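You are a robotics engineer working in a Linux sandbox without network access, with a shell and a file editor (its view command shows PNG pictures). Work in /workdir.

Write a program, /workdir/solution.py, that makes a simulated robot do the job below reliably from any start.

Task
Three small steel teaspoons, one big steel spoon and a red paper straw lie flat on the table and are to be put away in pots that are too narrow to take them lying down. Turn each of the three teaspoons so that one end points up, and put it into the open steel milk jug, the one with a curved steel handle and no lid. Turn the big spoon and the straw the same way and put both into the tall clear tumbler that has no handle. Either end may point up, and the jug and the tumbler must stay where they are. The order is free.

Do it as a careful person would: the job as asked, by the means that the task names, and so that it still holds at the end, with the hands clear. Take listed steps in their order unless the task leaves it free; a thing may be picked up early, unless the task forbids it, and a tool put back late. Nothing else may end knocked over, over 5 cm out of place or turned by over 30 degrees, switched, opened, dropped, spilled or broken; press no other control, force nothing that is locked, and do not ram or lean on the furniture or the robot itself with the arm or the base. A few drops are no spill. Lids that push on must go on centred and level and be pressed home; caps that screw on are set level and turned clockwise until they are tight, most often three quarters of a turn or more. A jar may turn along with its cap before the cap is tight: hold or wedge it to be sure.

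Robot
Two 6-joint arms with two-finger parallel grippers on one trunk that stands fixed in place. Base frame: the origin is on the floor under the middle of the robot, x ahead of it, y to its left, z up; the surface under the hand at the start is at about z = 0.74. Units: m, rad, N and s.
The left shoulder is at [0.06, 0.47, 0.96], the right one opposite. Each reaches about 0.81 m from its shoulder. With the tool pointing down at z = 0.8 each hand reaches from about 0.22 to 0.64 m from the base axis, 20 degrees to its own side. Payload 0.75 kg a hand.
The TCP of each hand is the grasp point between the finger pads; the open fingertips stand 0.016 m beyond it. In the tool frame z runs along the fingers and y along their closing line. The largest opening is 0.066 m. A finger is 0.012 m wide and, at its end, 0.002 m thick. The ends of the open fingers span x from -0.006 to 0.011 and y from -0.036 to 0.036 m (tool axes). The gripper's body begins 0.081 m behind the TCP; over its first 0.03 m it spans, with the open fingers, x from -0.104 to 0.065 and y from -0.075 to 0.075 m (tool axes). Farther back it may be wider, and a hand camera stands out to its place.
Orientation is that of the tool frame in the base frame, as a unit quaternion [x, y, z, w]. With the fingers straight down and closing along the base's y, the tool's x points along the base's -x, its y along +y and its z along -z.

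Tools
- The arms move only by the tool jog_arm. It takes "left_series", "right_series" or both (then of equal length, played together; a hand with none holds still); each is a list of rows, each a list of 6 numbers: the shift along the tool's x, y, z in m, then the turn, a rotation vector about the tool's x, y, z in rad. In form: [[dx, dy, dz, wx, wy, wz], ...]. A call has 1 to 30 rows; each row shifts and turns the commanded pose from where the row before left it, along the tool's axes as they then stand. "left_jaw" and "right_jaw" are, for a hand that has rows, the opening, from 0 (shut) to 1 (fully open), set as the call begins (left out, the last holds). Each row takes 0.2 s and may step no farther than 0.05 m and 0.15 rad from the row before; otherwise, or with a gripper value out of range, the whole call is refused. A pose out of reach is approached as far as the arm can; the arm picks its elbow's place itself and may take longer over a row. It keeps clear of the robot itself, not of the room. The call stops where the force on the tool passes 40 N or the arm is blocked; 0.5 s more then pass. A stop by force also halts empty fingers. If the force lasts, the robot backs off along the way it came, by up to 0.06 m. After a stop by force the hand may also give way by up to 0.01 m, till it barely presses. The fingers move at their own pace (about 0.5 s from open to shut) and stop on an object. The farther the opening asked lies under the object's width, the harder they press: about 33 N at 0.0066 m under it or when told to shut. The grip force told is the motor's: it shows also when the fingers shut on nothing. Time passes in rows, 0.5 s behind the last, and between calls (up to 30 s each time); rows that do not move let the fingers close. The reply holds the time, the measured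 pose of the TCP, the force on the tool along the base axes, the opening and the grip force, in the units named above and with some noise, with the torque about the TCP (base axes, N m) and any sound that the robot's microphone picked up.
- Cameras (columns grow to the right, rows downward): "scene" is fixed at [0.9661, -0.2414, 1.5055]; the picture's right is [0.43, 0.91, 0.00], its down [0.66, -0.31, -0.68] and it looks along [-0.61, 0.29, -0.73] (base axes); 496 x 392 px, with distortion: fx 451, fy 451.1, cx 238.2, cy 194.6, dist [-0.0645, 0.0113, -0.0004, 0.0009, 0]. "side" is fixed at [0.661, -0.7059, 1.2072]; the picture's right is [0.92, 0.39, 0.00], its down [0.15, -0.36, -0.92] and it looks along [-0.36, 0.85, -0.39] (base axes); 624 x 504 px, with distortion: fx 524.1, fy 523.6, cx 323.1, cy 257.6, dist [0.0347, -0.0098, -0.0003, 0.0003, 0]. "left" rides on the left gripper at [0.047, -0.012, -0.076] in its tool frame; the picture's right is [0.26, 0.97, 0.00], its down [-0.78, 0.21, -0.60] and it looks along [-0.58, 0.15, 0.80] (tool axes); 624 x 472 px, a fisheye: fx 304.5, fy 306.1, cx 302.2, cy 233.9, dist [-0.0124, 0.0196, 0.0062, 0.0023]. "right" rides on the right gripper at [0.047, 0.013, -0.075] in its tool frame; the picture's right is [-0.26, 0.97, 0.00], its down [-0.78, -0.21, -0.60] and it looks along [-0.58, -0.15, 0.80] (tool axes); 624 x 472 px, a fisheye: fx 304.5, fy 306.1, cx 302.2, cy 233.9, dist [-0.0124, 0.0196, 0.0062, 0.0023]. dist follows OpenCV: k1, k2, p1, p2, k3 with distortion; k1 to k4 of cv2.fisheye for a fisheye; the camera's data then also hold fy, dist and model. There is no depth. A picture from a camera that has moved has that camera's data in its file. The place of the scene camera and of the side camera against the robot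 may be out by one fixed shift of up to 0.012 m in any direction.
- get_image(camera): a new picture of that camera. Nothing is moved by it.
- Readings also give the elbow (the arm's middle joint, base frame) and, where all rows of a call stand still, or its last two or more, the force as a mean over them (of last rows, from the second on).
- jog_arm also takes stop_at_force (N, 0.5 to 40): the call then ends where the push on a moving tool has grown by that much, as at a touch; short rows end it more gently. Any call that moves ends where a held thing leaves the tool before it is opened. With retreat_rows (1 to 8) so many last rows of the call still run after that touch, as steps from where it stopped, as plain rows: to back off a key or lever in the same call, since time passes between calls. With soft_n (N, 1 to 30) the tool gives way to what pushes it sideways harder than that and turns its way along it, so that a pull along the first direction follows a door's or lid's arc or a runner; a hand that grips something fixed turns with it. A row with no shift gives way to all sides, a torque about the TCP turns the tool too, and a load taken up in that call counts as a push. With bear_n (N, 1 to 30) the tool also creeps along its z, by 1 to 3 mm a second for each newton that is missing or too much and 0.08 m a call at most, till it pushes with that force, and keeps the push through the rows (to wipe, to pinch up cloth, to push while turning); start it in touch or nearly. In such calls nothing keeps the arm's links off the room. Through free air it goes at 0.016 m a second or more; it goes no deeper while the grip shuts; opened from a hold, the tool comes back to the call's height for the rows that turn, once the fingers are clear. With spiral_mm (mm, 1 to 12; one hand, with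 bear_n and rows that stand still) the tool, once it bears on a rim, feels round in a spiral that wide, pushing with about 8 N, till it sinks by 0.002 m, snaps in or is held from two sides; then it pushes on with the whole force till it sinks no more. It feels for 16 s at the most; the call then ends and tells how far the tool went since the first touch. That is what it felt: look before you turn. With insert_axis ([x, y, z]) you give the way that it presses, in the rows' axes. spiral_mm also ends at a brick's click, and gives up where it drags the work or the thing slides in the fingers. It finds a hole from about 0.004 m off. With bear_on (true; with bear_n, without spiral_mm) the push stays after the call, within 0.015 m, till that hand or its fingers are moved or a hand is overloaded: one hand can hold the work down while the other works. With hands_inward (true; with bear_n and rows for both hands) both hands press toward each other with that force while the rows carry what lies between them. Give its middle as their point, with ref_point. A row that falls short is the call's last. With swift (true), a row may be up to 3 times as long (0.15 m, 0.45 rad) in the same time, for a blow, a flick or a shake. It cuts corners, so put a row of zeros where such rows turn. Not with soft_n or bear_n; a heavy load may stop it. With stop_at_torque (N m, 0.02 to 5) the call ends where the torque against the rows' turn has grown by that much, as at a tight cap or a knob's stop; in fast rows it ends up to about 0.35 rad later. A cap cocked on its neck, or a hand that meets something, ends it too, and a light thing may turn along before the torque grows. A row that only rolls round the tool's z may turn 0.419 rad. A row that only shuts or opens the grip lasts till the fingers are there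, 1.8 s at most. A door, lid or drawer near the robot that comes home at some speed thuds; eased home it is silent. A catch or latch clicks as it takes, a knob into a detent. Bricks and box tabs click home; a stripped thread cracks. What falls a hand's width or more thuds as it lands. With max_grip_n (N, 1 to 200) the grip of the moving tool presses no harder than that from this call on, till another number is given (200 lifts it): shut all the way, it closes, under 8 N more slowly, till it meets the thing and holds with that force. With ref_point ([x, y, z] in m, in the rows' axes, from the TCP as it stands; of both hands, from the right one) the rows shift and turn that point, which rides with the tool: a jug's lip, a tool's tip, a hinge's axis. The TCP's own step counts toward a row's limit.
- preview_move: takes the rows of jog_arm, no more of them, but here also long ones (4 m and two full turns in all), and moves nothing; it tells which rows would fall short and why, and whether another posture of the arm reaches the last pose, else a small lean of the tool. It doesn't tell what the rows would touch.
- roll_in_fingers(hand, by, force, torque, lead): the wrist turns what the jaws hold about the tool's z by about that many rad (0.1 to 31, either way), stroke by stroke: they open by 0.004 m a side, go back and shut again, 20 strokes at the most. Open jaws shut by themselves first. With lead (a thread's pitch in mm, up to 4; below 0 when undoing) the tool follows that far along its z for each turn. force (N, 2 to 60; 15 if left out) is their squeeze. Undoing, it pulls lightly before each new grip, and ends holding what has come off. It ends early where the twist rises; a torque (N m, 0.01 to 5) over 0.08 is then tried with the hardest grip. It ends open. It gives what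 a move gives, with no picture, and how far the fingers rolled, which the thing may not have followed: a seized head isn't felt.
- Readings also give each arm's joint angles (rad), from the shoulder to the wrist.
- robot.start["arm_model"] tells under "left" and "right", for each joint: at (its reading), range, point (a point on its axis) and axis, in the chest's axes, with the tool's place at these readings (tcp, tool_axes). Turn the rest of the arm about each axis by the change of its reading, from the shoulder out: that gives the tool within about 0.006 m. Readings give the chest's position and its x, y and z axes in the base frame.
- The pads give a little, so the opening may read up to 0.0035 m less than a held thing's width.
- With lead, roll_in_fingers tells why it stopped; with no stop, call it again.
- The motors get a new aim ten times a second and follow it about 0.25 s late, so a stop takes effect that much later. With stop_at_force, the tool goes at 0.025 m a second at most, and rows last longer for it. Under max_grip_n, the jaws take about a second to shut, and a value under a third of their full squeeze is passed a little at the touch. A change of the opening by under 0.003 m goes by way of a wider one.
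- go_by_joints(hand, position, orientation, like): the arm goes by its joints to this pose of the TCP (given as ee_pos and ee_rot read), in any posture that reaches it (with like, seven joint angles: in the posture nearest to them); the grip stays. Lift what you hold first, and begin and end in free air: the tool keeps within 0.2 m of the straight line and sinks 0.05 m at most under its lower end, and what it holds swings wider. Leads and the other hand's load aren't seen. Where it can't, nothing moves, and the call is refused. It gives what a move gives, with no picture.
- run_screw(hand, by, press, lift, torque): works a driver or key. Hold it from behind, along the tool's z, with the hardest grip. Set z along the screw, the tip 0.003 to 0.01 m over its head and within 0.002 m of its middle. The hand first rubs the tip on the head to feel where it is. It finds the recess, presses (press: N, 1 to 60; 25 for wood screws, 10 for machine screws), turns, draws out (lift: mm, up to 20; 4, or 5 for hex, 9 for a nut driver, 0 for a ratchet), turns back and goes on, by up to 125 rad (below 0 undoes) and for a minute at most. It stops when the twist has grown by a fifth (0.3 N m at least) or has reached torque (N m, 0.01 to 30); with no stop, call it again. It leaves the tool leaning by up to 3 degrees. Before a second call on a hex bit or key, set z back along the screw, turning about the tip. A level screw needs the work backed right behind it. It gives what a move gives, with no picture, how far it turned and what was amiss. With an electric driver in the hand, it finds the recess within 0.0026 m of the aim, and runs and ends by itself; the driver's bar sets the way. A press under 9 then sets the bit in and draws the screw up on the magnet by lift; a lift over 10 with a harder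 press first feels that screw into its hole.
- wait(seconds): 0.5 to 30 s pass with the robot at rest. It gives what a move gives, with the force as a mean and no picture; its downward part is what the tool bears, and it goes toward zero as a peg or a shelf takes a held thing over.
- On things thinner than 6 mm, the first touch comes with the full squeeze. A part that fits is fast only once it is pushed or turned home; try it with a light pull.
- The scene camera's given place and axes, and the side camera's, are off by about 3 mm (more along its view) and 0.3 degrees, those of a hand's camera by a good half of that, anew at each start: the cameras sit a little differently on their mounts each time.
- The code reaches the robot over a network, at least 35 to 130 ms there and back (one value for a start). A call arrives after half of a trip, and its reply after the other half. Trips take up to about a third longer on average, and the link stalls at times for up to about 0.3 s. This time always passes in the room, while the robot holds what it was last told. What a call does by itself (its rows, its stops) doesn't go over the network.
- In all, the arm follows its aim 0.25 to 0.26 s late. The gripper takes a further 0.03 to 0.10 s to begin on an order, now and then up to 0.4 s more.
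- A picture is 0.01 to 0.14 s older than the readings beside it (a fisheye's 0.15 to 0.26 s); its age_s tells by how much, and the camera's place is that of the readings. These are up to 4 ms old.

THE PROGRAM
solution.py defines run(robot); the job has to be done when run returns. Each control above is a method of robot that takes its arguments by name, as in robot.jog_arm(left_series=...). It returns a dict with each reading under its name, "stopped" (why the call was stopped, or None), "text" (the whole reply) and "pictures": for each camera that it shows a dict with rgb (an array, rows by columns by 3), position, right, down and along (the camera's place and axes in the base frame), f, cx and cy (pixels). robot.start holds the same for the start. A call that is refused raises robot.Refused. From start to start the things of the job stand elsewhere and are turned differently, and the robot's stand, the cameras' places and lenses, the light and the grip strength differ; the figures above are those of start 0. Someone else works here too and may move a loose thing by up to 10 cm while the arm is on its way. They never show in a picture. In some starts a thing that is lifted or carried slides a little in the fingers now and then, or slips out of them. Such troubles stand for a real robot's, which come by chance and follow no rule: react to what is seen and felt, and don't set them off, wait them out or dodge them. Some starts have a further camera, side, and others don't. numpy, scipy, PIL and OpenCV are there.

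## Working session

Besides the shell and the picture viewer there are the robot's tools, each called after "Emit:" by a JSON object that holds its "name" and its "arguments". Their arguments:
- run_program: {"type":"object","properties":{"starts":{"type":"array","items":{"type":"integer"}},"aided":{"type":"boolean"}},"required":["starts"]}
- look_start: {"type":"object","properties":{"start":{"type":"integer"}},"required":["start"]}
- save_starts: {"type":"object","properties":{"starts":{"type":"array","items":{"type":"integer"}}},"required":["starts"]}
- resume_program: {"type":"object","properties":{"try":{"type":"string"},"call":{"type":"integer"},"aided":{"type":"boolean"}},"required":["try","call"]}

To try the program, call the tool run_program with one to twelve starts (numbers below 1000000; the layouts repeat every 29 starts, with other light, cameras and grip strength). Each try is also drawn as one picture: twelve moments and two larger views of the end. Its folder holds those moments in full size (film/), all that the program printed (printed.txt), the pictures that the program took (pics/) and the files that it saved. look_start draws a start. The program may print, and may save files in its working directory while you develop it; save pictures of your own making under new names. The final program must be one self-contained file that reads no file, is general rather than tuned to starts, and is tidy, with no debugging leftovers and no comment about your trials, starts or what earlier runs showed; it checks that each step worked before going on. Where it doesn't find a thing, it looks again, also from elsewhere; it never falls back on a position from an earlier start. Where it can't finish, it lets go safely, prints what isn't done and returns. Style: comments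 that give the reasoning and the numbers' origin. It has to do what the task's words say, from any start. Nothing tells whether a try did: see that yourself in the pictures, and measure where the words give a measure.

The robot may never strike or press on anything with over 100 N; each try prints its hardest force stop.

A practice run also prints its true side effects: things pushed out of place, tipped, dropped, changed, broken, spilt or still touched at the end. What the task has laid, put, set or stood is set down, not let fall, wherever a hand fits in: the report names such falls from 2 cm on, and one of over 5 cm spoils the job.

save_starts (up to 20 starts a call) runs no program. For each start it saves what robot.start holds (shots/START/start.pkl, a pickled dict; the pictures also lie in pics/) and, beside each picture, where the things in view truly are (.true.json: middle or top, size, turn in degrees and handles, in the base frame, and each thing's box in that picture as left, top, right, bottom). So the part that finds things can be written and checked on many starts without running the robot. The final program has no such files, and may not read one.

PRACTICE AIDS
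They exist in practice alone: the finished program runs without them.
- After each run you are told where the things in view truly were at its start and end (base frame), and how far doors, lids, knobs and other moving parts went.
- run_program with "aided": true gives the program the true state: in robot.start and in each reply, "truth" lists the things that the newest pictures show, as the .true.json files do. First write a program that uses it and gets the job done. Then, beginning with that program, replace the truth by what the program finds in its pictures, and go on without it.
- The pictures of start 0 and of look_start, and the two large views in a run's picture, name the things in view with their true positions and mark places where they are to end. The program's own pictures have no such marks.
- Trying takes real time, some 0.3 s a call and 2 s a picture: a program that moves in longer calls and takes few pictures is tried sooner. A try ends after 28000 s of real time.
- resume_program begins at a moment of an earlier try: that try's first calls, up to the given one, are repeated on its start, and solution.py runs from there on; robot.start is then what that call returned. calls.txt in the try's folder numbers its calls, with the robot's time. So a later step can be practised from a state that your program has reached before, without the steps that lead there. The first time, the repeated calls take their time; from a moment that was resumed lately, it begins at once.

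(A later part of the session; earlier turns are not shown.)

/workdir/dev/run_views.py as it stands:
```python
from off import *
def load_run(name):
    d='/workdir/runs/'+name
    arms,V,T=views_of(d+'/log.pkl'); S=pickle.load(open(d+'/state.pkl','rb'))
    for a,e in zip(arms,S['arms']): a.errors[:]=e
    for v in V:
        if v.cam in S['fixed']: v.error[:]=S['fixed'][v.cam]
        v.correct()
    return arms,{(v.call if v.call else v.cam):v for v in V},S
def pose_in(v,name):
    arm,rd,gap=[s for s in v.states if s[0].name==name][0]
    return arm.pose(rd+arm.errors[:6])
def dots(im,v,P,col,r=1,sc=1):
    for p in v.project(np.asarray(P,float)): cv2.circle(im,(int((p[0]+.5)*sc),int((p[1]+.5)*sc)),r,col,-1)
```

```bash
cd /workdir; cat src/60_plan.py
```

```text
# ---------------------------------------------------------------- planning

CRUISE = 0.86        # between places, all of a hand and its load stays above the pots' rims
HOVER = 0.135        # a hand that rises by this from the table is at cruising height
POT_FLOOR = TABLE + 0.006
PICK_GAP = 0.028     # leaves 8 mm on each side of the widest handle
RELEASE_GAP = 0.022  # frees every handle, and keeps the fingers over the mouth
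STAGING_COST = 4.0   # a comfortable grasp and insertion cost 1 to 2; above this, a detour pays


@dataclass(eq=False)
class Hold:
    """How a thing lies in a hand: the end that is to go down and the other end, in tool axes."""
    kind: Kind
    tip: np.ndarray
    top: np.ndarray

    @classmethod
    def of(cls, thing, tcp, tool):
        """Closing fingers draw the thing into their middle plane."""
        ends = at_height(thing.points(np.array([0.5, -0.5]) * thing.kind.length), TABLE + 0.006)
        return cls(thing.kind, *((ends - tcp) @ tool * [1, 0, 1]))

    @property
    def pitch(self):
        """The tool's pitch, in the sense of tool_frame, at which the thing lies level."""
        return np.arctan2((self.tip - self.top)[2], (self.top - self.tip)[0])

    @property
    def grasp(self):
        """The grasp, in the sense of grasp_pose, with which the hand can lay the thing down."""
        flip = np.pi * (self.tip[0] > self.top[0])
        along = (FINGERTIP * UP - (self.tip + self.top) / 2) @ unit(self.tip - self.top)
        # A thing that has swung farther than the hand can lean is swung back by the table.
        return along, np.clip(wrapped(self.pitch + flip), -0.55, 0.55), flip, 0.0

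    def balls(self):
        share = np.linspace(-0.46, 0.46, 12)
        centres = self.top + (share[:, None] + 0.5) * (self.tip - self.top)
        return np.column_stack([centres, np.maximum(0.7 * self.kind.half_width(share), 0.005)])


class Room:
    """All that stands on the table, and the plate, as distance maps at a number of heights."""

    def __init__(self, clutter, pots, things):
        heights = TABLE + clutter

        def stand(place, radius, top):
            np.maximum(heights, top * (norm(GRID - place) < radius), out=heights)

        for pot in pots:
            stand(pot.place, pot.radius + 0.002, pot.rim + 0.002)
            stand(pot.place, pot.radius + pot.spout, pot.rim - 0.02)
            if pot.spout:
                # The handle is opposite the spout and reaches 0.08 m from the axis.
                for out, radius, below in ((0.038, 0.011, -0.002), (-0.05, 0.012, 0.003), (-0.068, 0.012, 0.006)):
                    stand(pot.place + out * level(pot.heading)[:2], radius, pot.rim - below)
            # What is in a pot leans on its rim at up to 30 degrees, away from the hand that let go.
            for kind, lean in pot.contents:
                stand(pot.place + 0.32 * kind.length * level(lean)[:2], 0.13 * kind.length,
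                      POT_FLOOR + 0.96 * kind.length)
        for thing in things:
            for share in np.linspace(-0.48, 0.48, 25):
                stand(thing.points(share * thing.kind.length), thing.kind.half_width(share) + 0.001, TABLE + 0.015)
        heights[GRID[..., 0] < PLATE_FRONT] = PLATE_TOP
        heights = heights.round(3)
        self.layers = [(top, CELL * cv2.distanceTransform((heights < top).astype(np.uint8), cv2.DIST_L2, 5))
                       for top in np.unique(heights[heights > TABLE + 0.001])]

    def clearance(self, centres, radii):
        """For each row of balls, the least distance to anything but the table itself."""
        return np.min([(np.hypot(read_map(distance, centres), np.maximum(centres[..., 2] - top, 0)) - radii).min(1)
                       for top, distance in self.layers], 0)


def own_clearance(arm, q):
    """How far the large housing on the gripper is from the arm's own forearm."""
    centres, radii = arm_balls(arm, q, HOUSING_BALLS)
    count = len(HOUSING_BALLS)
    return (norm(centres[:, :count, None] - centres[:, None, count:]) - radii[:count, None] - 0.03).min((1, 2))


def clearance_between(balls, other_balls):
    """For each row of the first balls, the least distance to any of the others."""
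    (centres, radii), (others, other_radii) = balls, other_balls
    gaps = norm(centres[:, :, None, None] - others.reshape(-1, len(other_radii), 3)) - other_radii
    return (gaps.min((2, 3)) - radii).min(1)


def stroke_cost(arm, room, low, high, tool, gap):
    """The cost of moving the tool up and down between two places; infinite if it can't be done.

    In a room made of upright things the lowest posture has the least room. The fingers are
    placed to within 3 mm; the body, which an error in the tool's lean moves more, gets 9 mm."""
    bottom, top = arm.posture(low, tool), arm.posture(high, tool)
    cost = np.full(len(low), np.inf)
    good = np.flatnonzero(np.abs(top - bottom).max(1) < 1.2)
    good = good[np.minimum(own_clearance(arm, bottom[good]), own_clearance(arm, top[good])) > 0.005]
    if len(good):
        q = np.stack([bottom[good], top[good]])
        centres, radii = arm_balls(arm, q[0], hand_balls(gap))
        fingers = len(finger_balls(gap))
        spare = room.clearance(centres, radii + np.where(np.arange(len(radii)) < fingers, 0.003, 0.009))
        spare = np.minimum(spare, (centres[..., 2] - radii)[:, fingers:].min(1) - TABLE - 0.025)
        # Near the ends of its reach or of a joint's range, or with a nearly straight wrist,
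        # the arm has no room for corrections.
        ease = np.minimum(np.minimum(q - arm.kin.limits[:, 0], arm.kin.limits[:, 1] - q).min(-1), q[..., 4] - 0.1)
        points = arm.kin.forward(q)[2]
        stretch = sum(arm.kin.lengths) - norm(points[..., 4, :] - arm.kin.shoulder)
        cost[good] = np.where(spare > 0, 2 * np.exp(-np.abs(spare) / 0.006) + 2 * np.exp(-ease.min(0) / 0.12)
                              + 3 * np.exp(-stretch.min(0) / 0.015), np.inf)
    return cost


def grasp_pose(place, heading, along, pitch, flip=0.0, roll=0.0):
    """The pose with the fingertips on the table, astride a thing at `along` from its middle."""
    tool = tool_frame(heading + flip, pitch, roll)
    # A leaning fingertip touches with its corner, 9 mm from its middle.
    rise = 0.009 * np.abs(np.sin(pitch)) + PICK_GAP / 2 * np.abs(np.sin(roll))
    tips = at_height(place, TABLE) + np.asarray(along)[..., None] * level(heading) + np.asarray(rise)[..., None] * UP
    return tips - FINGERTIP * tool[..., 2], tool


def grasp_cost(arm, room, *grasp):
    tcp, tool = grasp_pose(*grasp)
    tcp, tool = tcp.reshape(-1, 3), tool.reshape(-1, 3, 3)
    return stroke_cost(arm, room, tcp, tcp + HOVER * UP, tool, PICK_GAP)


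@dataclass(eq=False)
class Insertion:
    """The way into a pot: the tool's axes, and the TCP above the mouth and at the release."""
    cost: float
    heading: float
    tool: np.ndarray
    above: np.ndarray
    inside: np.ndarray


def plan_insertion(arm, room, pot, hold, near=None):
    """The best way to stand the held thing in the pot (with `near`: at about that heading)."""
    headings = np.radians(np.arange(-100, 101, 5)) if near is None else near + np.radians([-10, -5, 0, 5, 10])
    heading, lean, drop = all_of(headings, np.radians([2, 7, 12, 17]), [0.005, 0.009, 0.013, 0.017])
    tool, ahead = hanging_frame(heading, hold.pitch + lean), level(heading)
    # The tip enters at the mouth's middle. Leaning away from the hand, the thing ends with its tip
    # and its crossing of the rim equally far from the axis, and tips away when it is let go.
    back = (pot.rim - POT_FLOOR) / 2 * np.tan(lean)
    above = at_height(pot.place, pot.rim + 0.03) - tool @ hold.tip
    inside = at_height(pot.place, POT_FLOOR) + drop[:, None] * UP - back[:, None] * ahead - tool @ hold.tip
    cost = stroke_cost(arm, room, inside, above, tool, RELEASE_GAP)
    cost += ((lean - np.radians(10)) / np.radians(10)) ** 2 + drop / 0.015
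    for _, earlier in pot.contents:
        cost += 0.5 * (1 - np.cos(heading - earlier))
    if near is not None:
        cost += 3 * np.abs(heading - near)
    k = cost.argmin()
    return Insertion(cost[k], heading[k], tool[k], above[k], inside[k])


def end_grasps(arm, room, pot, kind):
    """Grasps near the end from which this arm can stand the thing in the pot: along, pitch, cost."""
    # The pads need 2 cm of handle; what is left must reach from the rim down to near the floor.
    from_end, pitch = all_of(np.arange(0.02, kind.length - 0.115, 0.012), np.radians([0, 8, 16, 24, 32]))
    along, thing = from_end - kind.length / 2, Thing(kind, np.zeros(2), 0.0)
    cost = np.array([plan_insertion(arm, room, pot, Hold.of(thing, *grasp_pose(thing.place, 0.0, *grasp))).cost
                     for grasp in zip(along, pitch)])
    # A leaning pad covers less of a low thing, and near the end it is soon off it.
    cost += (pitch / np.radians(35 if kind.is_spoon else 20)) ** 2 + 0.01 / from_end
    good = np.isfinite(cost)
    return along[good], pitch[good], cost[good]


@dataclass(eq=False)
class Plan:
    """Which arm takes the thing and how, and whether it can put it away from that grasp."""
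    cost: float
    arm: Arm
    grasp: tuple
    direct: bool = True


def plan_pick(arms, room, pot, thing):
    """Take the thing to its pot directly if that is comfortable, else lay it better first."""
    kind, plans = thing.kind, []
    grasps = {arm: end_grasps(arm, room, pot, kind) for arm in arms}
    for arm, (along, pitch, cost) in grasps.items():
        # Either end of the straw may go down, which is the same as a flipped hand at its other end.
        for flip in [0.0] if kind.is_spoon else [0.0, np.pi]:
            total = cost + grasp_cost(arm, room, thing.place, thing.heading + flip, along, pitch)
            plans += [Plan(c, arm, (a * np.cos(flip), p, flip, 0.0)) for c, a, p in zip(total, along, pitch)]
    best = min(plans, key=lambda plan: plan.cost, default=Plan(np.inf, None, ()))
    if best.cost > STAGING_COST:
        best = min([best, *plan_staging(room, thing, grasps)], key=lambda plan: plan.cost)
    if not np.isfinite(best.cost):
        raise Setback(f"no hand can get at the {kind.name}")
    return best


def resting_places(room, kind, grasps):
    """Free places and headings for a thing, and the cost of taking it to its pot from there."""
    x, y, heading = all_of(np.arange(0.3, 0.5, 0.03), np.arange(-0.35, 0.36, 0.035),
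                           np.arange(0, 2 * np.pi, np.pi / 8))
    places, along = np.column_stack([x, y]), np.linspace(-0.5, 0.5, 9)[:, None] * kind.length
    axis = at_height(places, TABLE)[:, None] + along * level(heading)[:, None]
    # Well clear of all else, and of the table's edge, which may be up to 6 cm short of the plate.
    free = (room.clearance(axis, np.zeros(9)) > 0.035) & (axis[..., 0].min(1) > PLATE_FRONT + 0.09)
    places, heading = places[free], heading[free]
    if not len(places):
        raise Setback(f"there is no free place for the {kind.name}")
    later = np.full(len(places), 100.0)
    for arm, (along, pitch, cost) in grasps.items():
        for k in cost.argsort()[:4]:
            later = np.minimum(later, cost[k] + grasp_cost(arm, room, places, heading, along[k], pitch[k]))
    return places, heading, later


def plan_staging(room, thing, grasps):
    """Grasps anywhere along the thing, with which an arm can lay it where an end grasp will do."""
    kind = thing.kind
    places, heading, later = resting_places(room, kind, grasps)
    shares = np.linspace(-0.35, 0.12, 6) if kind.is_spoon else np.linspace(-0.4, 0.4, 7)
    options = along, pitch, flip, roll = all_of(shares * kind.length, np.radians(np.arange(-30, 31, 10)),
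                                                [0.0, np.pi], np.radians(np.arange(-24, 25, 8)))
    for arm in grasps:
        # A sideways lean keeps one fingertip off the table; it suits the middle, where a handle arches.
        now = (grasp_cost(arm, room, thing.place, thing.heading, *options) + (pitch / np.radians(30)) ** 2
               + 6 * np.abs(roll) + (4 + 60 * np.abs(roll)) * np.abs(along))
        for k in now.argsort()[:8]:
            laying = grasp_cost(arm, room, places, heading, along[k], pitch[k], flip[k])
            yield Plan(now[k] + (laying + later).min() + STAGING_COST / 2, arm,
                       tuple(option[k] for option in options), direct=False)


def plan_laying(arm, arms, room, pot):
    """Where the arm best lays what it holds, to be taken anew."""
    kind = arm.held.kind
    places, heading, later = resting_places(room, kind, {taker: end_grasps(taker, room, pot, kind) for taker in arms})
    cost = later + grasp_cost(arm, room, places, heading, *arm.held.grasp) + 2 * norm(places - arm.pose()[0][:2])
    if not np.isfinite(cost.min()):
        raise Setback(f"the {kind.name} can't be laid down from this grip")
    return Thing(kind, places[cost.argmin()], heading[cost.argmin()])


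def plan_watch(arm, pot, heading, holder_balls):
    """A posture from which the arm's camera sees the pot's mouth and, from the side, what hangs over it."""
    askew, side, distance, slope = all_of(np.radians(np.arange(-50, 51, 10)), [-1, 1], [0.24, 0.28, 0.33, 0.39],
                                          np.radians([25, 35, 45]))
    bearing = heading + side * np.pi / 2 + askew
    # The sight line is 16 degrees off the tool's z, where the picture is free of the fingers.
    tool = tool_frame(bearing, np.radians(90 - 16) - slope)
    sight = np.cos(slope)[:, None] * level(bearing) - np.sin(slope)[:, None] * UP
    q = arm.posture(at_height(pot.place, pot.rim + 0.05) - distance[:, None] * sight - tool @ CAMERA_IN_TOOL, tool)
    cost = (askew / np.radians(35)) ** 2 + distance / 0.1 + np.abs(slope - np.radians(35)) / np.radians(20)
    for k in cost.argsort():
        if not np.isnan(q[k]).any() and own_clearance(arm, q[[k]]) > 0.005:
            if clearance_between(arm_balls(arm, q[[k]], hand_balls(FULL_GAP)), holder_balls) > 0.035:
                return q[k]
    raise Setback(f"the {arm.name} hand finds no place from which to watch the {pot.name}")


def plan_route(arm, end, room, other, via):
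    """Postures from the arm's goal to `end`, at cruising height and clear of the other arm."""
    in_tool, other_balls = arm.balls(), arm_balls(other, other.q, other.balls())

    def spare(path):
        centres, radii = arm_balls(arm, path, in_tool)
        return np.min([room.clearance(centres, radii) - 0.015, (centres[..., 2] - radii).min(1) - CRUISE,
                       clearance_between((centres, radii), other_balls) - 0.03, own_clearance(arm, path) - 0.005], 0)

    def raised(q, height):
        tcp, tool = arm.pose(q)
        return np.vstack([q, arm.line(q, at_height(tcp, height), tool, 0.025)]) if tcp[2] < height else q[None]

    # No route can have more room than its own ends.
    needed = min(0, spare(np.array([arm.goal, end])).min()) - 0.003
    for stops, height in product([[]] + [[q] for q in via], (0, 0.94, 0.99, 1.04, 1.1, 1.16)):
        up, down = raised(arm.goal, height), raised(end, height)[::-1]
        if not np.isnan(np.vstack([up, down])).any():
            marks = [up[-1], *stops, down[0]]
            path = np.vstack([up[1:], *map(arm.sweep, marks, marks[1:]), down[1:]])
            if spare(path).min() > needed:
                return path
    raise Setback(f"the {arm.name} arm finds no free way")
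```

```bash
cd /workdir; cat src/70_job.py; cat dev/rec.py
```

```text
# ---------------------------------------------------------------- the job

# Where the left hand looks from (x, y, z, and heading and pitch in degrees); the right one mirrors
# it. Together they see the table from the plate to beyond the pots and turn every joint, which
# the calibration needs. The last is where a hand waits.
LOOKOUTS = [(0.33, 0.12, 1.02, -15, -20), (0.43, 0.13, 1.04, -22, 6), (0.48, 0.24, 0.99, -85, 12),
            (0.45, 0.18, 1.0, 170, -55), (0.38, 0.26, 0.98, 35, 5), (0.27, 0.4, 1.04, -40, 10)]
# Each further survey shifts them, so that what was hidden or lost in glare is seen from elsewhere.
LOOKOUT_SHIFTS = np.array([(0.0, 0.0, 0.0), (-0.02, 0.04, -0.02), (0.02, 0.02, 0.02)])
EMPTY_GAP = 0.002    # shut on the straw, the thinnest of the things, the fingers read 4.5 mm


class Job:
    def __init__(self, robot):
        self.robot = robot
        self.arms = [Arm(robot, "left"), Arm(robot, "right")]
        self.fixed = {name: np.zeros(6) for name in robot.start["pictures"] if name not in ("left", "right")}
        self.pots, self.things, self.clutter = empty_pots(), [], np.zeros(GRID.shape[:2])
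        self.calibrated, self.surveys, self.bare_surveys = False, 0, 0
        self.up_to_date = False   # whether self.things is all that lies on the table
        self.tries = []           # where a hand went for something since the last success

    # ------------------------------------------------------------ moving and looking

    def other(self, arm):
        return self.arms[arm is self.arms[0]]

    def room(self, without=None):
        return Room(self.clutter, [pot for pot in self.pots.values() if pot.place is not None],
                    [thing for thing in self.things if thing is not without])

    def lookouts(self, arm, shift=0.0):
        poses = np.array(LOOKOUTS)
        return arm.posture((poses[:, :3] + shift) * [1, arm.side, 1],
                           tool_frame(np.radians(arm.side * poses[:, 3]), np.radians(poses[:, 4])))

    def travel(self, arm, posture, gap=None):
        if np.isnan(posture).any():
            raise Setback(f"the {arm.name} arm can't reach that far")
        if np.abs(posture - arm.goal).max() > 1e-3:
            path = plan_route(arm, posture, self.room(), self.other(arm), self.lookouts(arm)[[4, 5, 3, 2]])
            arm.trim = np.zeros(6)
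            arm.follow(path, gap)

    def park(self, arm):
        self.travel(arm, self.lookouts(arm)[-1])

    def look(self, *cameras):
        # A picture is up to 0.26 s older than its readings, so the arms have to be at rest that long.
        reply = self.robot.wait(seconds=0.5)
        for arm in self.arms:
            arm.note(reply)
        carriers = {arm.name: arm for arm in self.arms}
        return [View(self.robot.get_image(camera=name)["pictures"][name], self.arms, carriers.get(name),
                     self.fixed.get(name, np.zeros(6))) for name in cameras]

    def survey(self):
        """Look over the whole table with every camera; find the pots, the clutter and the things."""
        shift, views = LOOKOUT_SHIFTS[self.surveys % len(LOOKOUT_SHIFTS)], []
        self.surveys += 1
        for arm in self.arms:
            self.park(self.other(arm))
            for posture in self.lookouts(arm, shift):
                self.travel(arm, posture, FULL_GAP)
                views += self.look(arm.name)
        views += self.look(*self.fixed)
        if not self.calibrated:
            # With good pictures four matches in five agree.
            self.calibrated = calibrate(views, self.arms) > 0.5
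            if not self.calibrated:
                for errors in [arm.errors for arm in self.arms] + list(self.fixed.values()):
                    errors[:] = 0
                raise Setback("the pictures don't agree with each other")
        self.find_pots(views)
        opaque = [self.pots["jug"]]
        off_pots = np.min([norm(GRID - pot.place) for pot in self.pots.values()], 0)
        self.things = self.likeliest(find_things(views, opaque, off_pots > 0.045))
        # Pots and things are known by their shapes and may move, so they aren't kept as clutter.
        clutter = clutter_heights(views, opaque) * (off_pots > 0.085)
        for thing in self.things:
            clutter *= thing.distance(GRID) > 0.024
        self.clutter = cv2.dilate(clutter, np.ones((3, 3)))
        self.up_to_date = True

    def find_pots(self, views):
        # A pot that can be filled stands clear of the plate and within reach of a hand.
        places = GRID[::2, ::2].reshape(-1, 2)
        places = places[(places[:, 0] > PLATE_FRONT + 0.08) & (norm(places) < 0.74) & (np.abs(places[:, 1]) < 0.48)]
        # The jug comes first: its spout sets it apart, and its rim would also pass for a round one.
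        # Its steel rim scores about 0.3, the glass one 0.2, and chance under half of that.
        for pot, least in zip(self.pots.values(), (0.15, 0.09)):
            score, place, heading = fit_rim(pot, views, places, np.arange(0, 2 * np.pi, 0.4 if pot.spout else 7))
            if score < least:
                raise Setback(f"the {pot.name} isn't seen")
            pot.place, pot.heading = place, heading
            places = places[norm(places - place) > 0.07]

    def missing(self, kind):
        return kind.count - sum(inside is kind for inside, _ in self.pots[kind.pot].contents)

    def tries_at(self, thing):
        return sum(norm(place - thing.place) < 0.02 for place in self.tries)

    def likeliest(self, found):
        """As many of each kind as aren't put away, and any other that is seen beyond doubt."""
        found = sorted(found, key=lambda thing: 0.05 * self.tries_at(thing) - thing.score)
        return [thing for kind in KINDS
                for rank, thing in enumerate(thing for thing in found if thing.kind is kind)
                if rank < self.missing(kind) or (rank < kind.count and thing.score > 0.5)]

    # ------------------------------------------------------------ taking and laying

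    def fetch(self, thing):
        """Take the thing and put it away, or lay it better, or find that it lies elsewhere."""
        self.tries.append(thing.place)
        pot = self.pots[thing.kind.pot]
        plan = plan_pick(self.arms, self.room(thing), pot, thing)
        arm = plan.arm
        self.park(self.other(arm))
        tcp, tool = grasp_pose(thing.place, thing.heading, *plan.grasp)
        self.travel(arm, arm.posture(tcp + HOVER * UP, tool), FULL_GAP)
        if not self.sight_from_above(arm, thing):
            return
        if np.isinf(grasp_cost(arm, self.room(thing), thing.place, thing.heading, *plan.grasp)):
            return
        self.pick(arm, thing, plan.grasp)
        if plan.direct:
            self.insert(arm, pot)
        else:
            self.lay(arm)

    def sight_from_above(self, arm, thing):
        """Bring the thing's place up to date; tell whether it is still under the hand."""
        # Someone may have moved it by 10 cm.
        found = find_things(self.look(arm.name), [self.pots["jug"]], norm(GRID - thing.place) < 0.13)
        found = [new for new in found if new.kind is thing.kind
                 and not any(new.covers(other) for other in self.things if other is not thing)]
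        if not found:
            self.up_to_date = False
            raise Setback(f"the {thing.kind.name} isn't where it was")
        new = max(found, key=lambda new: new.score - norm(new.place - thing.place))
        turn = wrapped(new.heading - thing.heading, 2 * np.pi if thing.kind.is_spoon else np.pi)
        stayed = norm(new.place - thing.place) < 0.015 and abs(turn) < np.radians(10)
        thing.place, thing.heading = new.place, thing.heading + turn
        return stayed

    def pick(self, arm, thing, grasp):
        _, _, flip, roll = grasp
        tcp, tool = grasp_pose(thing.place, thing.heading, *grasp)
        arm.move(tcp + HOVER * UP, tool, gap=PICK_GAP)
        arm.move(tcp + 0.035 * UP, tool)
        arm.make_up()
        # The table gives 1.8 N for each millimetre too deep: a few make sure of a light touch.
        depth = 0.002 + 0.001 * self.tries_at(thing)
        arm.move(tcp - depth * UP, tool, step=0.005)
        if roll:
            # The lower finger of a leaning hand rises as it closes, so the hand follows it down.
            arm.move(tcp - (depth + 0.007 * abs(np.sin(roll))) * UP, tool, gap=PICK_GAP - 0.012)
        arm.ease()
        arm.set_gap(0.0)
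        if arm.gap < EMPTY_GAP:
            raise Setback(f"the fingers closed on no {thing.kind.name}")
        lying = thing if thing.kind.is_spoon else replace(thing, heading=thing.heading + flip)
        arm.held = Hold.of(lying, *arm.pose())
        self.things.remove(thing)
        # What lies partly under the plate is drawn out before it is lifted.
        share = np.linspace(-0.5, 0.5, 21)
        nearest = (thing.points(share * thing.kind.length)[:, 0] - thing.kind.half_width(share)).min()
        out = np.array([max(0.0, PLATE_FRONT + 0.012 - nearest), 0, 0])
        arm.move(tcp + out + 0.008 * UP, tool, step=0.008)
        arm.move(tcp + out + HOVER * UP, tool)
        self.check_grip(arm)

    @staticmethod
    def check_grip(arm):
        if arm.gap < EMPTY_GAP:
            raise Setback(f"the {arm.held.kind.name} slipped out of the fingers")

    def lay(self, arm):
        thing = plan_laying(arm, self.arms, self.room(), self.pots[arm.held.kind.pot])
        tcp, tool = grasp_pose(thing.place, thing.heading, *arm.held.grasp)
        self.park(self.other(arm))
        self.travel(arm, arm.posture(tcp + HOVER * UP, tool))
        self.check_grip(arm)
        arm.move(tcp + 0.03 * UP, tool)
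        arm.make_up()
        arm.move(tcp + 0.001 * UP, tool, step=0.005)
        arm.ease()
        arm.held = None
        self.things.insert(0, thing)
        arm.set_gap(PICK_GAP)
        arm.move(tcp + HOVER * UP, tool)

    # ------------------------------------------------------------ putting away

    def way_in(self, arm, pot, near=None):
        way = plan_insertion(arm, self.room(), pot, arm.held, near)
        if np.isinf(way.cost):
            raise Setback(f"the {arm.held.kind.name} can't be stood in the {pot.name} from this grip")
        return way

    def insert(self, arm, pot):
        watcher, kind, way = self.other(arm), arm.held.kind, self.way_in(arm, pot)
        # The hand stops first short of the mouth and then over it; what differs between the
        # watcher's two pictures is the hand and the thing.
        stops = [way.above + 0.015 * UP - 0.035 * level(way.heading), way.above + 0.01 * UP]
        self.travel(arm, arm.posture(stops[0], way.tool))
        self.check_grip(arm)
        holder = arm_balls(arm, arm.posture(np.array([*stops, way.inside]), way.tool), arm.balls())
        self.travel(watcher, plan_watch(watcher, pot, way.heading, holder), FULL_GAP)
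        shots = [(*self.look(watcher.name), *arm.pose())]
        arm.move(stops[1], way.tool)
        shots.append((*self.look(watcher.name), *arm.pose()))
        self.check_grip(arm)
        arm.held, _ = sight_hold(arm.held, shots)
        before = shots[1][0]
        self.sight_pot(pot, before)
        way = self.way_in(arm, pot, way.heading)
        arm.move(way.above + 0.005 * UP, way.tool)
        # The tip pauses 12 mm over the rim and again 3 cm over the floor, to be put right.
        for tcp in (way.above + 0.018 * unit(way.inside - way.above), way.inside + 0.2 * (way.above - way.inside)):
            arm.move(tcp, way.tool, step=0.01)
            arm.make_up()
        arm.move(way.inside, way.tool, step=0.005)
        arm.held, self.up_to_date, known = None, False, self.up_to_date
        arm.set_gap(RELEASE_GAP)
        arm.move(at_height(way.inside, way.above[2] + 0.01), way.tool)
        # A handle fills a twentieth of the mouth or more; grain and reflections under a hundredth.
        if news_in_mouth(pot, *self.look(watcher.name), before) < 0.012:
            raise Setback(f"the {kind.name} isn't seen in the {pot.name}")
        pot.contents.append((kind, way.heading))
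        self.up_to_date, self.tries = known, []
        self.park(watcher)

    def sight_pot(self, pot, view):
        """Take the pot's place from the same picture as the thing's, so that their errors cancel."""
        score, place, _ = fit_rim(pot, [view], GRID[norm(GRID - pot.place) < 0.012], np.array([pot.heading]))
        if score < 0.08:
            self.up_to_date = False
            raise Setback(f"the {pot.name} isn't where it was")
        pot.place = place

    # ------------------------------------------------------------ the whole

    def make_ready(self):
        """Bring both hands into free air and empty them, whatever they were in the middle of."""
        for arm in self.arms:
            if arm.held and arm.gap < EMPTY_GAP:
                arm.held, self.up_to_date = None, False
            if not arm.held and arm.gap < RELEASE_GAP - 0.002:
                arm.set_gap(RELEASE_GAP)
            centres, radii = arm_balls(arm, arm.q, arm.balls())
            short = CRUISE - (centres[:, 2] - radii).min()
            if short > 0.01:
                arm.in_step = False
                arm.rise(short + 0.015)
            if not arm.in_step:
                arm.take_over()
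        for arm in self.arms:
            if arm.held:
                self.lay(arm)

    def undone(self):
        return [f"{self.missing(kind)} x {kind.name} not seen to go into the {kind.pot}"
                for kind in KINDS if self.missing(kind) > 0] + [f"a {thing.kind.name} lies on the table"
                                                                for thing in self.things]

    def attempt(self, step):
        try:
            self.make_ready()
            step()
        except (Setback, self.robot.Refused) as setback:
            print(setback)

    def to_fetch(self):
        """What lies on the table. After two tries the others go first, after five it is given up."""
        return sorted((thing for thing in self.things if self.tries_at(thing) < 5),
                      key=lambda thing: self.tries_at(thing) // 2)

    def advance(self):
        if self.up_to_date and self.to_fetch():
            self.fetch(self.to_fetch()[0])
        else:
            self.survey()
            self.bare_surveys = 0 if self.to_fetch() else self.bare_surveys + 1

    def work(self):
        """Fetch thing after thing till a survey shows none left; if one is missing, till three do."""
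        for _ in range(40):
            self.attempt(self.advance)
            if self.bare_surveys >= (3 if self.undone() else 1):
                break
        for arm in self.arms:
            self.attempt(lambda: self.park(arm))
        print("Not done: " + "; ".join(self.undone()) if self.undone() else "All five things are put away.")


def run(robot):
    Job(robot).work()


import pickle, time, traceback
LOG = []; EV = []; OUT = open('out.txt', 'w'); POST = []
np.set_printoptions(precision=3, suppress=True, linewidth=250)
class Recorder:
    def __init__(s, robot): s._r = robot; s.start = robot.start; s.Refused = robot.Refused; LOG.append(('start', {}, robot.start))
    def __getattr__(s, n):
        f = getattr(s._r, n)
        def g(**kw):
            r = f(**kw); LOG.append((n, kw, r)); return r
        return g
def brief(x):
    if isinstance(x, Arm): return x.name
    if isinstance(x, Thing): return f'<{x.kind.name} {x.place} {np.degrees(x.heading):.0f} s{x.score:.2f}>'
    if isinstance(x, Pot): return f'<{x.name} {x.place}>'
    if isinstance(x, Hold): return f'<hold tip {x.tip*1000} pitch {np.degrees(x.pitch):.1f}>'
    if isinstance(x, Plan): return f'<plan {x.cost:.1f} {x.arm.name} {np.array(x.grasp)} {x.direct}>'
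    if isinstance(x, Insertion): return f'<ins {x.cost:.1f} h{np.degrees(x.heading):.0f} {x.inside}>'
    if isinstance(x, (list, tuple)): return '[' + ' '.join(brief(v) for v in x[:9]) + ']'
    if isinstance(x, (float, np.floating)): return f'{x:.3f}'
    if isinstance(x, np.ndarray): return str(x) if x.size < 8 else 'arr'
    if isinstance(x, (bool, np.bool_, int, str, type(None))): return str(x)
    return '.'
def traced(f, name, when=lambda *a, **k: True):
    def g(*a, **k):
        n = len(LOG)
        try: r = f(*a, **k)
        except Setback as e:
            print(n, len(LOG), name, 'SETBACK', e, file=OUT, flush=True); raise
        if name in ('Job.insert','Job.pick','Job.lay') and LOG[-1][2].get('stopped'): print('  stopped', LOG[-1][2]['stopped'], file=OUT)
        if when(*a, **k):
            print(n, len(LOG), name, brief(r), file=OUT, flush=True)
            if name in ('sight_hold', 'Job.pick', 'Job.insert', 'Job.sight_pot', 'Job.sight_from_above'):
                import copy
                EV.append((name, n, len(LOG), [copy.deepcopy(vars(x)) if isinstance(x, (Thing, Pot, Hold)) else x.name if isinstance(x, Arm) else None for x in a], dict(vars(r[0])) if name == 'sight_hold' else None))
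        return r
    return g
for _n in TRACE_F if 'TRACE_F' in globals() else ('calibrate', 'find_things', 'fit_rim', 'plan_pick', 'sight_hold', 'news_in_mouth', 'plan_laying'):
    if _n in globals(): globals()[_n] = traced(globals()[_n], _n)
plan_insertion = traced(plan_insertion, 'plan_insertion', lambda arm, room, pot, hold, *a, **k: hold is arm.held)
for _n in ('survey', 'sight_from_above', 'pick', 'lay', 'insert', 'sight_pot', 'travel_'):
    if hasattr(Job, _n): setattr(Job, _n, traced(getattr(Job, _n), 'Job.' + _n))
_send = Arm.send
def send(s, *a, **k):
    try: return _send(s, *a, **k)
    finally: POST.append((len(LOG), s.name, s.aim.copy(), s.reading.copy(), s.drag.copy(), s.trim.copy(), s.kin.inverse(*s.command)))
Arm.send = send
_init = Job.__init__
def init(s, robot): _init(s, robot); globals()['JOB'] = s
Job.__init__ = init
_run = run
def run(robot):
    t = time.process_time()
    try: _run(Recorder(robot))
    except Exception: traceback.print_exc(file=OUT); print('CRASH', traceback.format_exc().splitlines()[-1])
    finally:
        print('cpu', round(time.process_time() - t), file=OUT); OUT.close(); pickle.dump(LOG, open('log.pkl', 'wb'))
        for e in EV:
            for d in e[3] + [e[4]]:
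                if isinstance(d, dict):
                    if 'kind' in d and not isinstance(d['kind'], str): d['kind'] = d['kind'].name
                    d.pop('contents', None)
        pickle.dump(dict(arms=[a.errors for a in JOB.arms], fixed=JOB.fixed, ev=EV, post=POST, clutter=JOB.clutter), open('state.pkl', 'wb'))
```

```bash
cd /workdir; cat dev/t_sets.py dev/mk_sets.py; cat dev/o.sh dev/ed.py; ls /tmp/sets | wc -l; ls shots | wc -l
```

```text
import sys,os; sys.path.insert(0,'/workdir/dev')
from t_find import *
def load_set(f):
    D,T,th=pickle.load(open(f,'rb')); V=[]
    for d in D:
        v=View.__new__(View); vars(v).update(d); v.rgb=v.rgb.astype(np.float32); v.clear=v.clear.astype(np.float32); V.append(v)
    pots=empty_pots()
    for n,p in pots.items(): p.place=true_pot(T,n)[0]
    flat=[t for t in T if t['name'] in('teaspoon','dessert spoon','paper straw') and t['centre'][2]<0.77]
    return V,flat,pots,th
def one(f):
    V,T,pots,th=load_set(f); t0=time.time(); close=len(V)==1
    area=np.min([norm(GRID-p.place) for p in pots.values()],0)>0.045
    if close:
        c=th['place'] if th else (V[0].place+V[0].axes[:,2]*0.22)[:2]
        area&=norm(GRID-c)<0.13
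        T=[t for t in T if norm(np.array(t['centre'][:2])-c)<0.13]; T.sort(key=lambda t:norm(np.array(t['centre'][:2])-c))
    maps=table_maps(V,[pots['jug']]); places=likely_places(maps,area)
    F=sorted((x for k in KINDS for x in fit_things(k,maps,places)),key=lambda x:-x.score) if len(places) else []
    o='';S=[];C=[];E=[]
    def match(x,t): return NAMES[x.kind.name]==t['name'] and norm(x.place-t['centre'][:2])<0.016 and abs(wrapped(x.heading-np.radians(t['yaw']),np.pi*(1+x.kind.is_spoon)))<0.2
    for n,t in enumerate(T):
        k=[k for k in KINDS if NAMES[k.name]==t['name']][0]; tt=Thing(k,np.array(t['centre'][:2]),np.radians(t['yaw']))
        g=[x for x in F if match(x,t)]; b=[x for x in F if not match(x,t) and x.covers(tt)]
        s=g[0].score if g else 0; c=b[0].score if b else 0
        if not close or n==0: S.append(s); C.append(s-c)
        o+=f' {k.name[0]}{s*100:.0f}/{c*100:.0f}'
        if g and (not close or n==0): E.append(np.r_[turned(g[0].place-tt.place,-tt.heading)*1000,np.degrees(wrapped(g[0].heading-tt.heading,np.pi))])
    allT=[Thing([k for k in KINDS if NAMES[k.name]==t['name']][0],np.array(t['centre'][:2]),np.radians(t['yaw'])) for t in load_set(f)[1]]
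    X=[x for x in F if not any(x.covers(t) for t in allT)]
    x=X[0].score if X else 0
    if X: o+=f' X{X[0].kind.name[0]}{x*100:.0f} {X[0].place.round(2)}'
    return os.path.basename(f)[:-4]+o,S,C,x,time.time()-t0,E
if __name__=='__main__':
    from multiprocessing import Pool
    cv2.setNumThreads(1)
    fs=sorted(f for p in sys.argv[2:] for f in glob.glob('/tmp/sets/'+p+'*.pkl')); lim=float(sys.argv[1])
    R=Pool(2).map(one,fs,1)
    for o,S,C,x,t,E in R:
        if min(S+[1])<lim or min(C+[1])<0.15 or x>lim-0.2: print(o)
    S=np.concatenate([r[1] for r in R]);C=np.concatenate([r[2] for r in R]);X=[r[3] for r in R];E=np.array([e for r in R for e in r[5]])
    print(len(R),'true',np.percentile(S,[0,5,25,50]),'margin',np.percentile(C,[0,5,25,50]),'false',np.percentile(X,[50,90,100]),'t',np.mean([r[4] for r in R]).round(1),'err',E.mean(0).round(1),E.std(0).round(1))
"""pickle (views, truth, jug place) for each survey and close look of the runs"""
import sys,os; sys.path.insert(0,'/workdir/dev')
from t_find import *
from run_views import load_run
os.makedirs('/tmp/sets',exist_ok=True)
def slim(v):
    v.unhidden()
    return dict(rgb=v.rgb.astype(np.uint8),clear=v.clear.astype(np.uint8),**{k:getattr(v,k) for k in('focal','centre','dist','fisheye','place','axes','cam')})
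def lying(V):
    T={}
    for v in V:
        for t in v.truth or []:
            if t['name'] in NAMES.values(): T[t['name'],tuple(np.round(t['centre'],2))]=t
    return list(T.values())
for name in sys.argv[1:]:
    d='/workdir/runs/'+name
    if os.path.exists(d+'/cal.pkl'):
        arms,V,T=load_cal(name); V=[v for v in V if (v.call if name[:3]>'007' else v.carrier or v.call>0)]
        pickle.dump(([slim(v) for v in V],T,None),open(f'/tmp/sets/S_{name}_0.pkl','wb'))
    if os.path.exists(d+'/state.pkl'):
        arms,V,S=load_run(name); T0=lying([v for k,v in V.items() if isinstance(k,str) or k<46])
        pots=[t for t in T0 if t['name'] in('steel milk jug','tall tumbler')]
        if not pots: continue
        for e in S['ev']:
            if e[0]=='Job.sight_from_above':
                v=V[e[2]-1]; pickle.dump(([slim(v)],lying([v])+pots,e[3][2]),open(f'/tmp/sets/C_{name}_{e[2]}.pkl','wb'))
        for l in open(d+'/out.txt'):
            w=l.split()
            if len(w)>2 and w[2]=='Job.sight_from_above' and w[3]=='SETBACK':
                v=V[int(w[1])-1]; pickle.dump(([slim(v)],lying([v])+pots,None),open(f'/tmp/sets/C_{name}_{w[1]}.pkl','wb'))
            if len(w)>2 and w[2]=='Job.survey' and int(w[0])>10:
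                W=[V[k] for k in V if isinstance(k,int) and int(w[0])<=k<int(w[1])]
                pickle.dump(([slim(v) for v in W],lying(W)+pots,None),open(f'/tmp/sets/L_{name}_{w[1]}.pkl','wb'))
#!/bin/bash
# compact trace
grep -v -E "Job.(survey|sight_pot|pick|insert|lay) None|sight_from_above True" /workdir/runs/$1/out.txt | sed -E 's/^[0-9]+ //; s/teaspoon/t/g; s/big spoon/B/g; s/straw/S/g; s/ +/ /g; s/\[ /[/g; s/0\.([0-9])/.\1/g; s/find_things/F/; s/plan_insertion.*h(-?[0-9]+).*/I\1/; s/; the commanded pose.*//; s/sight_hold/H/; s/fit_rim/rim/; s/news_in_mouth/news/;s/plan_pick <plan/P/' | cut -c1-230 | awk '{if($2=="F"||$2=="calibrate"||$0~/SETBACK/) printf "\n%s",$0; else {$1=""; printf " |%s",$0}} END{print ""}'
def sub(path,*pairs):
    s=open(path).read()
    for a,b in pairs:
        assert s.count(a)==1,(path,a,s.count(a))
        s=s.replace(a,b)
    open(path,'w').write(s)
def cut(path,a,b,new):
    s=open(path).read(); i=s.index(a); j=s.index(b,i) if b else len(s)
    open(path,'w').write(s[:i]+new+s[j:])
98
40
```

```bash
cd /workdir; cat dev/t_odd.py dev/t_plan.py dev/desc.py dev/calls.py dev/run_views.py dev/mk_cal.py dev/common.py; ls runs/009_start9 runs/009_start9/film
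```

```text
import sys; sys.path.insert(0,'/workdir/dev')
from t_find import *
ims=[]
for s in sys.argv[1:]:
    arms,V,T=load_cal(s); V=[v for v in V if v.call]
    pots=empty_pots(); pots['jug'].place=true_pot(T,'jug')[0]
    odd,red,hid=table_maps(V,[pots['jug']]); col=weighted_mean(list(top_views(V,[pots['jug']])),100.)
    sl=np.s_[0:200,130:420]
    ims+=[label(cv2.resize(np.clip(col[sl][:,:,::-1]*1.3,0,255).astype(np.uint8),None,fx=2.6,fy=2.6,interpolation=cv2.INTER_CUBIC),s),cv2.resize((odd[sl]*255).astype(np.uint8),None,fx=2.6,fy=2.6,interpolation=cv2.INTER_CUBIC)]
montage(ims,2)
import sys; sys.path.insert(0,'/workdir/dev')
from t_find import *
import common
for s in map(int,sys.argv[1:]):
    S=common.load(s); T=common.truth(s); arms=[Arm(Fake(S),h) for h in('left','right')]; pots=empty_pots(); t0=time.time()
    for n,p in pots.items(): p.place,y=true_pot(T,n); p.heading=np.radians(y)+np.pi
    things=[Thing(k,np.array(t['centre'][:2]),np.radians(t['yaw'])) for k in KINDS for t in T if t['name']==NAMES[k.name]]
    out=[]; n=0
    while things and n<12:
        th=things.pop(0); pot=pots[th.kind.pot]; room=Room(np.zeros(GRID.shape[:2]),pots.values(),things); n+=1
        try: p=plan_pick(arms,room,pot,th)
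        except Setback as e: out.append(th.kind.name[0]+':FAIL'); continue
        o=f'{th.kind.name[0]}:{p.arm.name[0].upper()}{p.cost:.1f}/{np.degrees(p.grasp[1]):.0f}'
        if not p.direct:
            if p.grasp[2] and not th.kind.is_spoon: tt=replace(th,heading=th.heading+np.pi)
            else: tt=th
            p.arm.held=Hold.of(tt,*grasp_pose(th.place,th.heading,*p.grasp)); st=plan_laying(p.arm,arms,room,pot); things.insert(0,st); o+=f'/r{np.degrees(p.grasp[3]):.0f}>'; p.arm.held=None
        else:
            if p.grasp[2]: th=replace(th,heading=th.heading+np.pi); g=(-p.grasp[0],p.grasp[1])
            else: g=p.grasp
            h=Hold.of(th,*grasp_pose(th.place,th.heading,*g)); i=plan_insertion(p.arm,room,pot,h); pot.contents.append((th.kind,i.heading))
            o+=f'/h{np.degrees(i.heading):.0f}/d{((i.inside+i.tool@h.tip)[2]-POT_FLOOR)*1000:.0f}'
            other=arms[p.arm is arms[0]]
            try: plan_watch(other,pot,i.heading,arm_balls(p.arm,p.arm.posture(np.array([i.above,i.inside]),i.tool),hand_balls(.02)))
            except Setback: o+='NOWATCH'
        out.append(o)
    print(s,' '.join(out),'%.0fs'%(time.time()-t0))
import sys,pickle,numpy as np
np.set_printoptions(precision=3,suppress=True,linewidth=200)
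for name in sys.argv[1:]:
    L=pickle.load(open(f'/workdir/runs/{name}/log.pkl','rb')); S=pickle.load(open(f'/workdir/runs/{name}/state.pkl','rb'))
    for e in S['ev']:
        if e[0]!='sight_hold': continue
        o=f"{name[4:]} {e[1]} {e[4]['kind'][:3]}"
        for c,kw,r in L[e[1]:]:
            if c!='jog_arm': break
            h='left' if 'left_series' in kw else 'right'
            o+=f" | {r[h+'_ee_pos'][2]*1000:.0f} {r[h+'_wrist_force'][2]:.0f}N"+('o' if h+'_jaw' in kw else '')
        print(o)
import sys,pickle,numpy as np
np.set_printoptions(precision=4,suppress=True,linewidth=200)
L=pickle.load(open(f'/workdir/runs/{sys.argv[1]}/log.pkl','rb'))
for n in range(int(sys.argv[2]),int(sys.argv[3])):
    c,kw,r=L[n]
    if c=='get_image':
        print(n,'img',kw['camera'],[ (t['name'][:4],t['centre'],t.get('tilt')) for t in r.get('truth',[]) if len(sys.argv)>4 and sys.argv[4] in t['name']]); continue
    h='left' if 'left_series' in kw else 'right' if 'right_series' in kw else None
    if h is None: print(n,c); continue
    print(n,h[0],len(kw[h+'_series']),kw.get(h+'_jaw',''),r[h+'_ee_pos'],'F',r[h+'_wrist_force'],'gap',r[h+'_finger_gap'],r[h+'_grip_force'],(r['stopped'] or '')[:30],r.get('sound') or r.get('sounds') or '')
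from off import *
def load_run(name):
    d='/workdir/runs/'+name
    arms,V,T=views_of(d+'/log.pkl'); S=pickle.load(open(d+'/state.pkl','rb'))
    for a,e in zip(arms,S['arms']): a.errors[:]=e
    for v in V:
        if v.cam in S['fixed']: v.error[:]=S['fixed'][v.cam]
        v.correct()
    return arms,{(v.call if v.call else v.cam):v for v in V},S
def pose_in(v,name):
    arm,rd,gap=[s for s in v.states if s[0].name==name][0]
    return arm.pose(rd+arm.errors[:6])
def dots(im,v,P,col,r=1,sc=1):
    for p in v.project(np.asarray(P,float)): cv2.circle(im,(int((p[0]+.5)*sc),int((p[1]+.5)*sc)),r,col,-1)
import sys,os; sys.path.insert(0,'/workdir/dev')
from off import *
for name in sys.argv[1:]:
    d='/workdir/runs/'+name
    arms,V,T=views_of(d+'/log.pkl',45)
    if not os.path.exists(d+'/cal.pkl'):
        print(name,calibrate([v for v in V if v.call],arms)); pickle.dump(([a.errors for a in arms],[v.error for v in V]),open(d+'/cal.pkl','wb'))
import json,glob,pickle,numpy as np,cv2
from scipy.spatial.transform import Rotation as Rot
def load(s): return pickle.load(open(f'/workdir/shots/{s}/start.pkl','rb'))
def truth(s):
    T={}
    for f in sorted(glob.glob(f'/workdir/shots/{s}/pics/*.true.json')):
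        for t in json.load(open(f))['things']:
            T.setdefault((t['name'],tuple(t['centre'])),t)
    return list(T.values())
def project(p,P,R=None,C=None):
    if R is None: R=np.array([p['right'],p['down'],p['along']]).T
    if C is None: C=np.array(p['position'])
    X=(np.asarray(P,float)-C)@R
    d=p.get('dist',[0]*5); fx=p['f']; fy=p.get('fy',fx)
    if p.get('model')=='fisheye':
        r=np.hypot(X[...,0],X[...,1])+1e-12; th=np.arctan2(r,X[...,2]); t2=th*th
        td=th*(1+t2*(d[0]+t2*(d[1]+t2*(d[2]+t2*d[3]))))
        x=X[...,0]/r*td; y=X[...,1]/r*td
    else:
        x=X[...,0]/X[...,2]; y=X[...,1]/X[...,2]; r2=x*x+y*y
        k=1+r2*(d[0]+r2*(d[1]+r2*d[4]))
        x,y=x*k+2*d[2]*x*y+d[3]*(r2+2*x*x), y*k+d[2]*(r2+2*y*y)+2*d[3]*x*y
    return np.stack([fx*x+p['cx'],fy*y+p['cy']],-1)
def ortho(p,z,x0=0.1,x1=0.9,y0=-0.5,y1=0.5,res=0.001,R=None,C=None):
    xs=np.arange(x0,x1,res); ys=np.arange(y0,y1,res)
    X,Y=np.meshgrid(xs,ys,indexing='ij')
    uv=project(p,np.stack([X,Y,X*0+z],-1),R,C).astype(np.float32)
    return cv2.remap(p['rgb'],uv[...,0],uv[...,1],cv2.INTER_CUBIC)
runs/009_start9:
cal.pkl
calls.txt
film
film.png
log.pkl
out.txt
pics
printed.txt
solution.py
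state.pkl

runs/009_start9/film:
00_0s.png
01_25s.png
02_61s.png
03_113s.png
04_164s.png
05_210s.png
06_307s.png
07_388s.png
08_516s.png
09_619s.png
10_789s.png
11_820s.png
```

```bash
cd /workdir; export OMP_NUM_THREADS=1; cat dev/t_find.py | head -50; cat dev/mont.py; timeout 300 python3 dev/t_odd.py 009_start11 009_start26 009_start9
```

```text
import sys; sys.path.insert(0,'/workdir/dev')
from off import *
NAMES={'teaspoon':'teaspoon','big spoon':'dessert spoon','straw':'paper straw','jug':'steel milk jug','tumbler':'tall tumbler'}
def true_pot(T,n):
    t=[t for t in T if t['name']==NAMES[n]][0]; c=np.array(t['centre'])
    if n=='jug': c=c-.0195*level(np.radians(t['yaw']))
    return c[:2],t['yaw']
def err(T,th):
    t=min([t for t in T if t['name']==NAMES[th.kind.name]],key=lambda t:norm(np.array(t['centre'][:2])-th.place))
    per=360 if th.kind.is_spoon else 180
    return ((th.place-t['centre'][:2])*1000).round().astype(int).tolist(),round((np.degrees(th.heading)-t['yaw']+per/2)%per-per/2)
if __name__=='__main__':
  for s in sys.argv[1:]:
    arms,V,T=load_cal(s); V=[v for v in V if v.carrier or v.call>0]; t=time.time()
    pots=empty_pots(); edges=rim_edges(V,.851); out=''
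    P=GRID[::2,::2].reshape(-1,2); P=P[(P[:,0]>.22)&(np.abs(P[:,1])<.45)]
    for n,p in pots.items():
        c,y=true_pot(T,n); o=true_pot(T,'jug' if n!='jug' else 'tumbler')[0]
        a=fit_rim(p,edges,P[norm(P-c)<.02]); b=fit_rim(p,edges,P[norm(P-o)<.02]); f=fit_rim(p,edges,P[(norm(P-o)>.03)&(norm(P-c)>.03)])
        p.place=a[1]; out+=f' {n} {a[0]:.2f} other {b[0]:.2f} false {f[0]:.2f} {((a[1]-c)*1000).round()} {(np.degrees(a[2])-y)%360:.0f}'
    print(s,out,'%.0f'%(time.time()-t))
    F=find_things(V,[pots['jug']])[:7]
    print('    ',' '.join(f'{th.kind.name[0]} {th.score:.2f} {err(T,th)}' if max(np.abs(err(T,th)[0]))<20 else f'X{th.kind.name[0]} {th.score:.2f} {th.place.round(2)}' for th in F),'%.0f'%(time.time()-t))
import sys,pickle,numpy as np,cv2
cam=sys.argv[1]; a,b=int(sys.argv[2]),int(sys.argv[3]); nc=int(sys.argv[4])
ims=[]
for s in range(a,b):
    d=pickle.load(open(f'shots/{s}/start.pkl','rb'))
    im=d['pictures'][cam]['rgb'][:,:,::-1].copy()
    cv2.putText(im,str(s),(5,20),0,0.7,(0,255,255),2)
    ims.append(im)
H=max(i.shape[0] for i in ims);W=max(i.shape[1] for i in ims)
nr=(len(ims)+nc-1)//nc
M=np.zeros((nr*H,nc*W,3),np.uint8)
for k,i in enumerate(ims): M[k//nc*H:k//nc*H+i.shape[0],k%nc*W:k%nc*W+i.shape[1]]=i
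cv2.imwrite('v/m.png',M)
```

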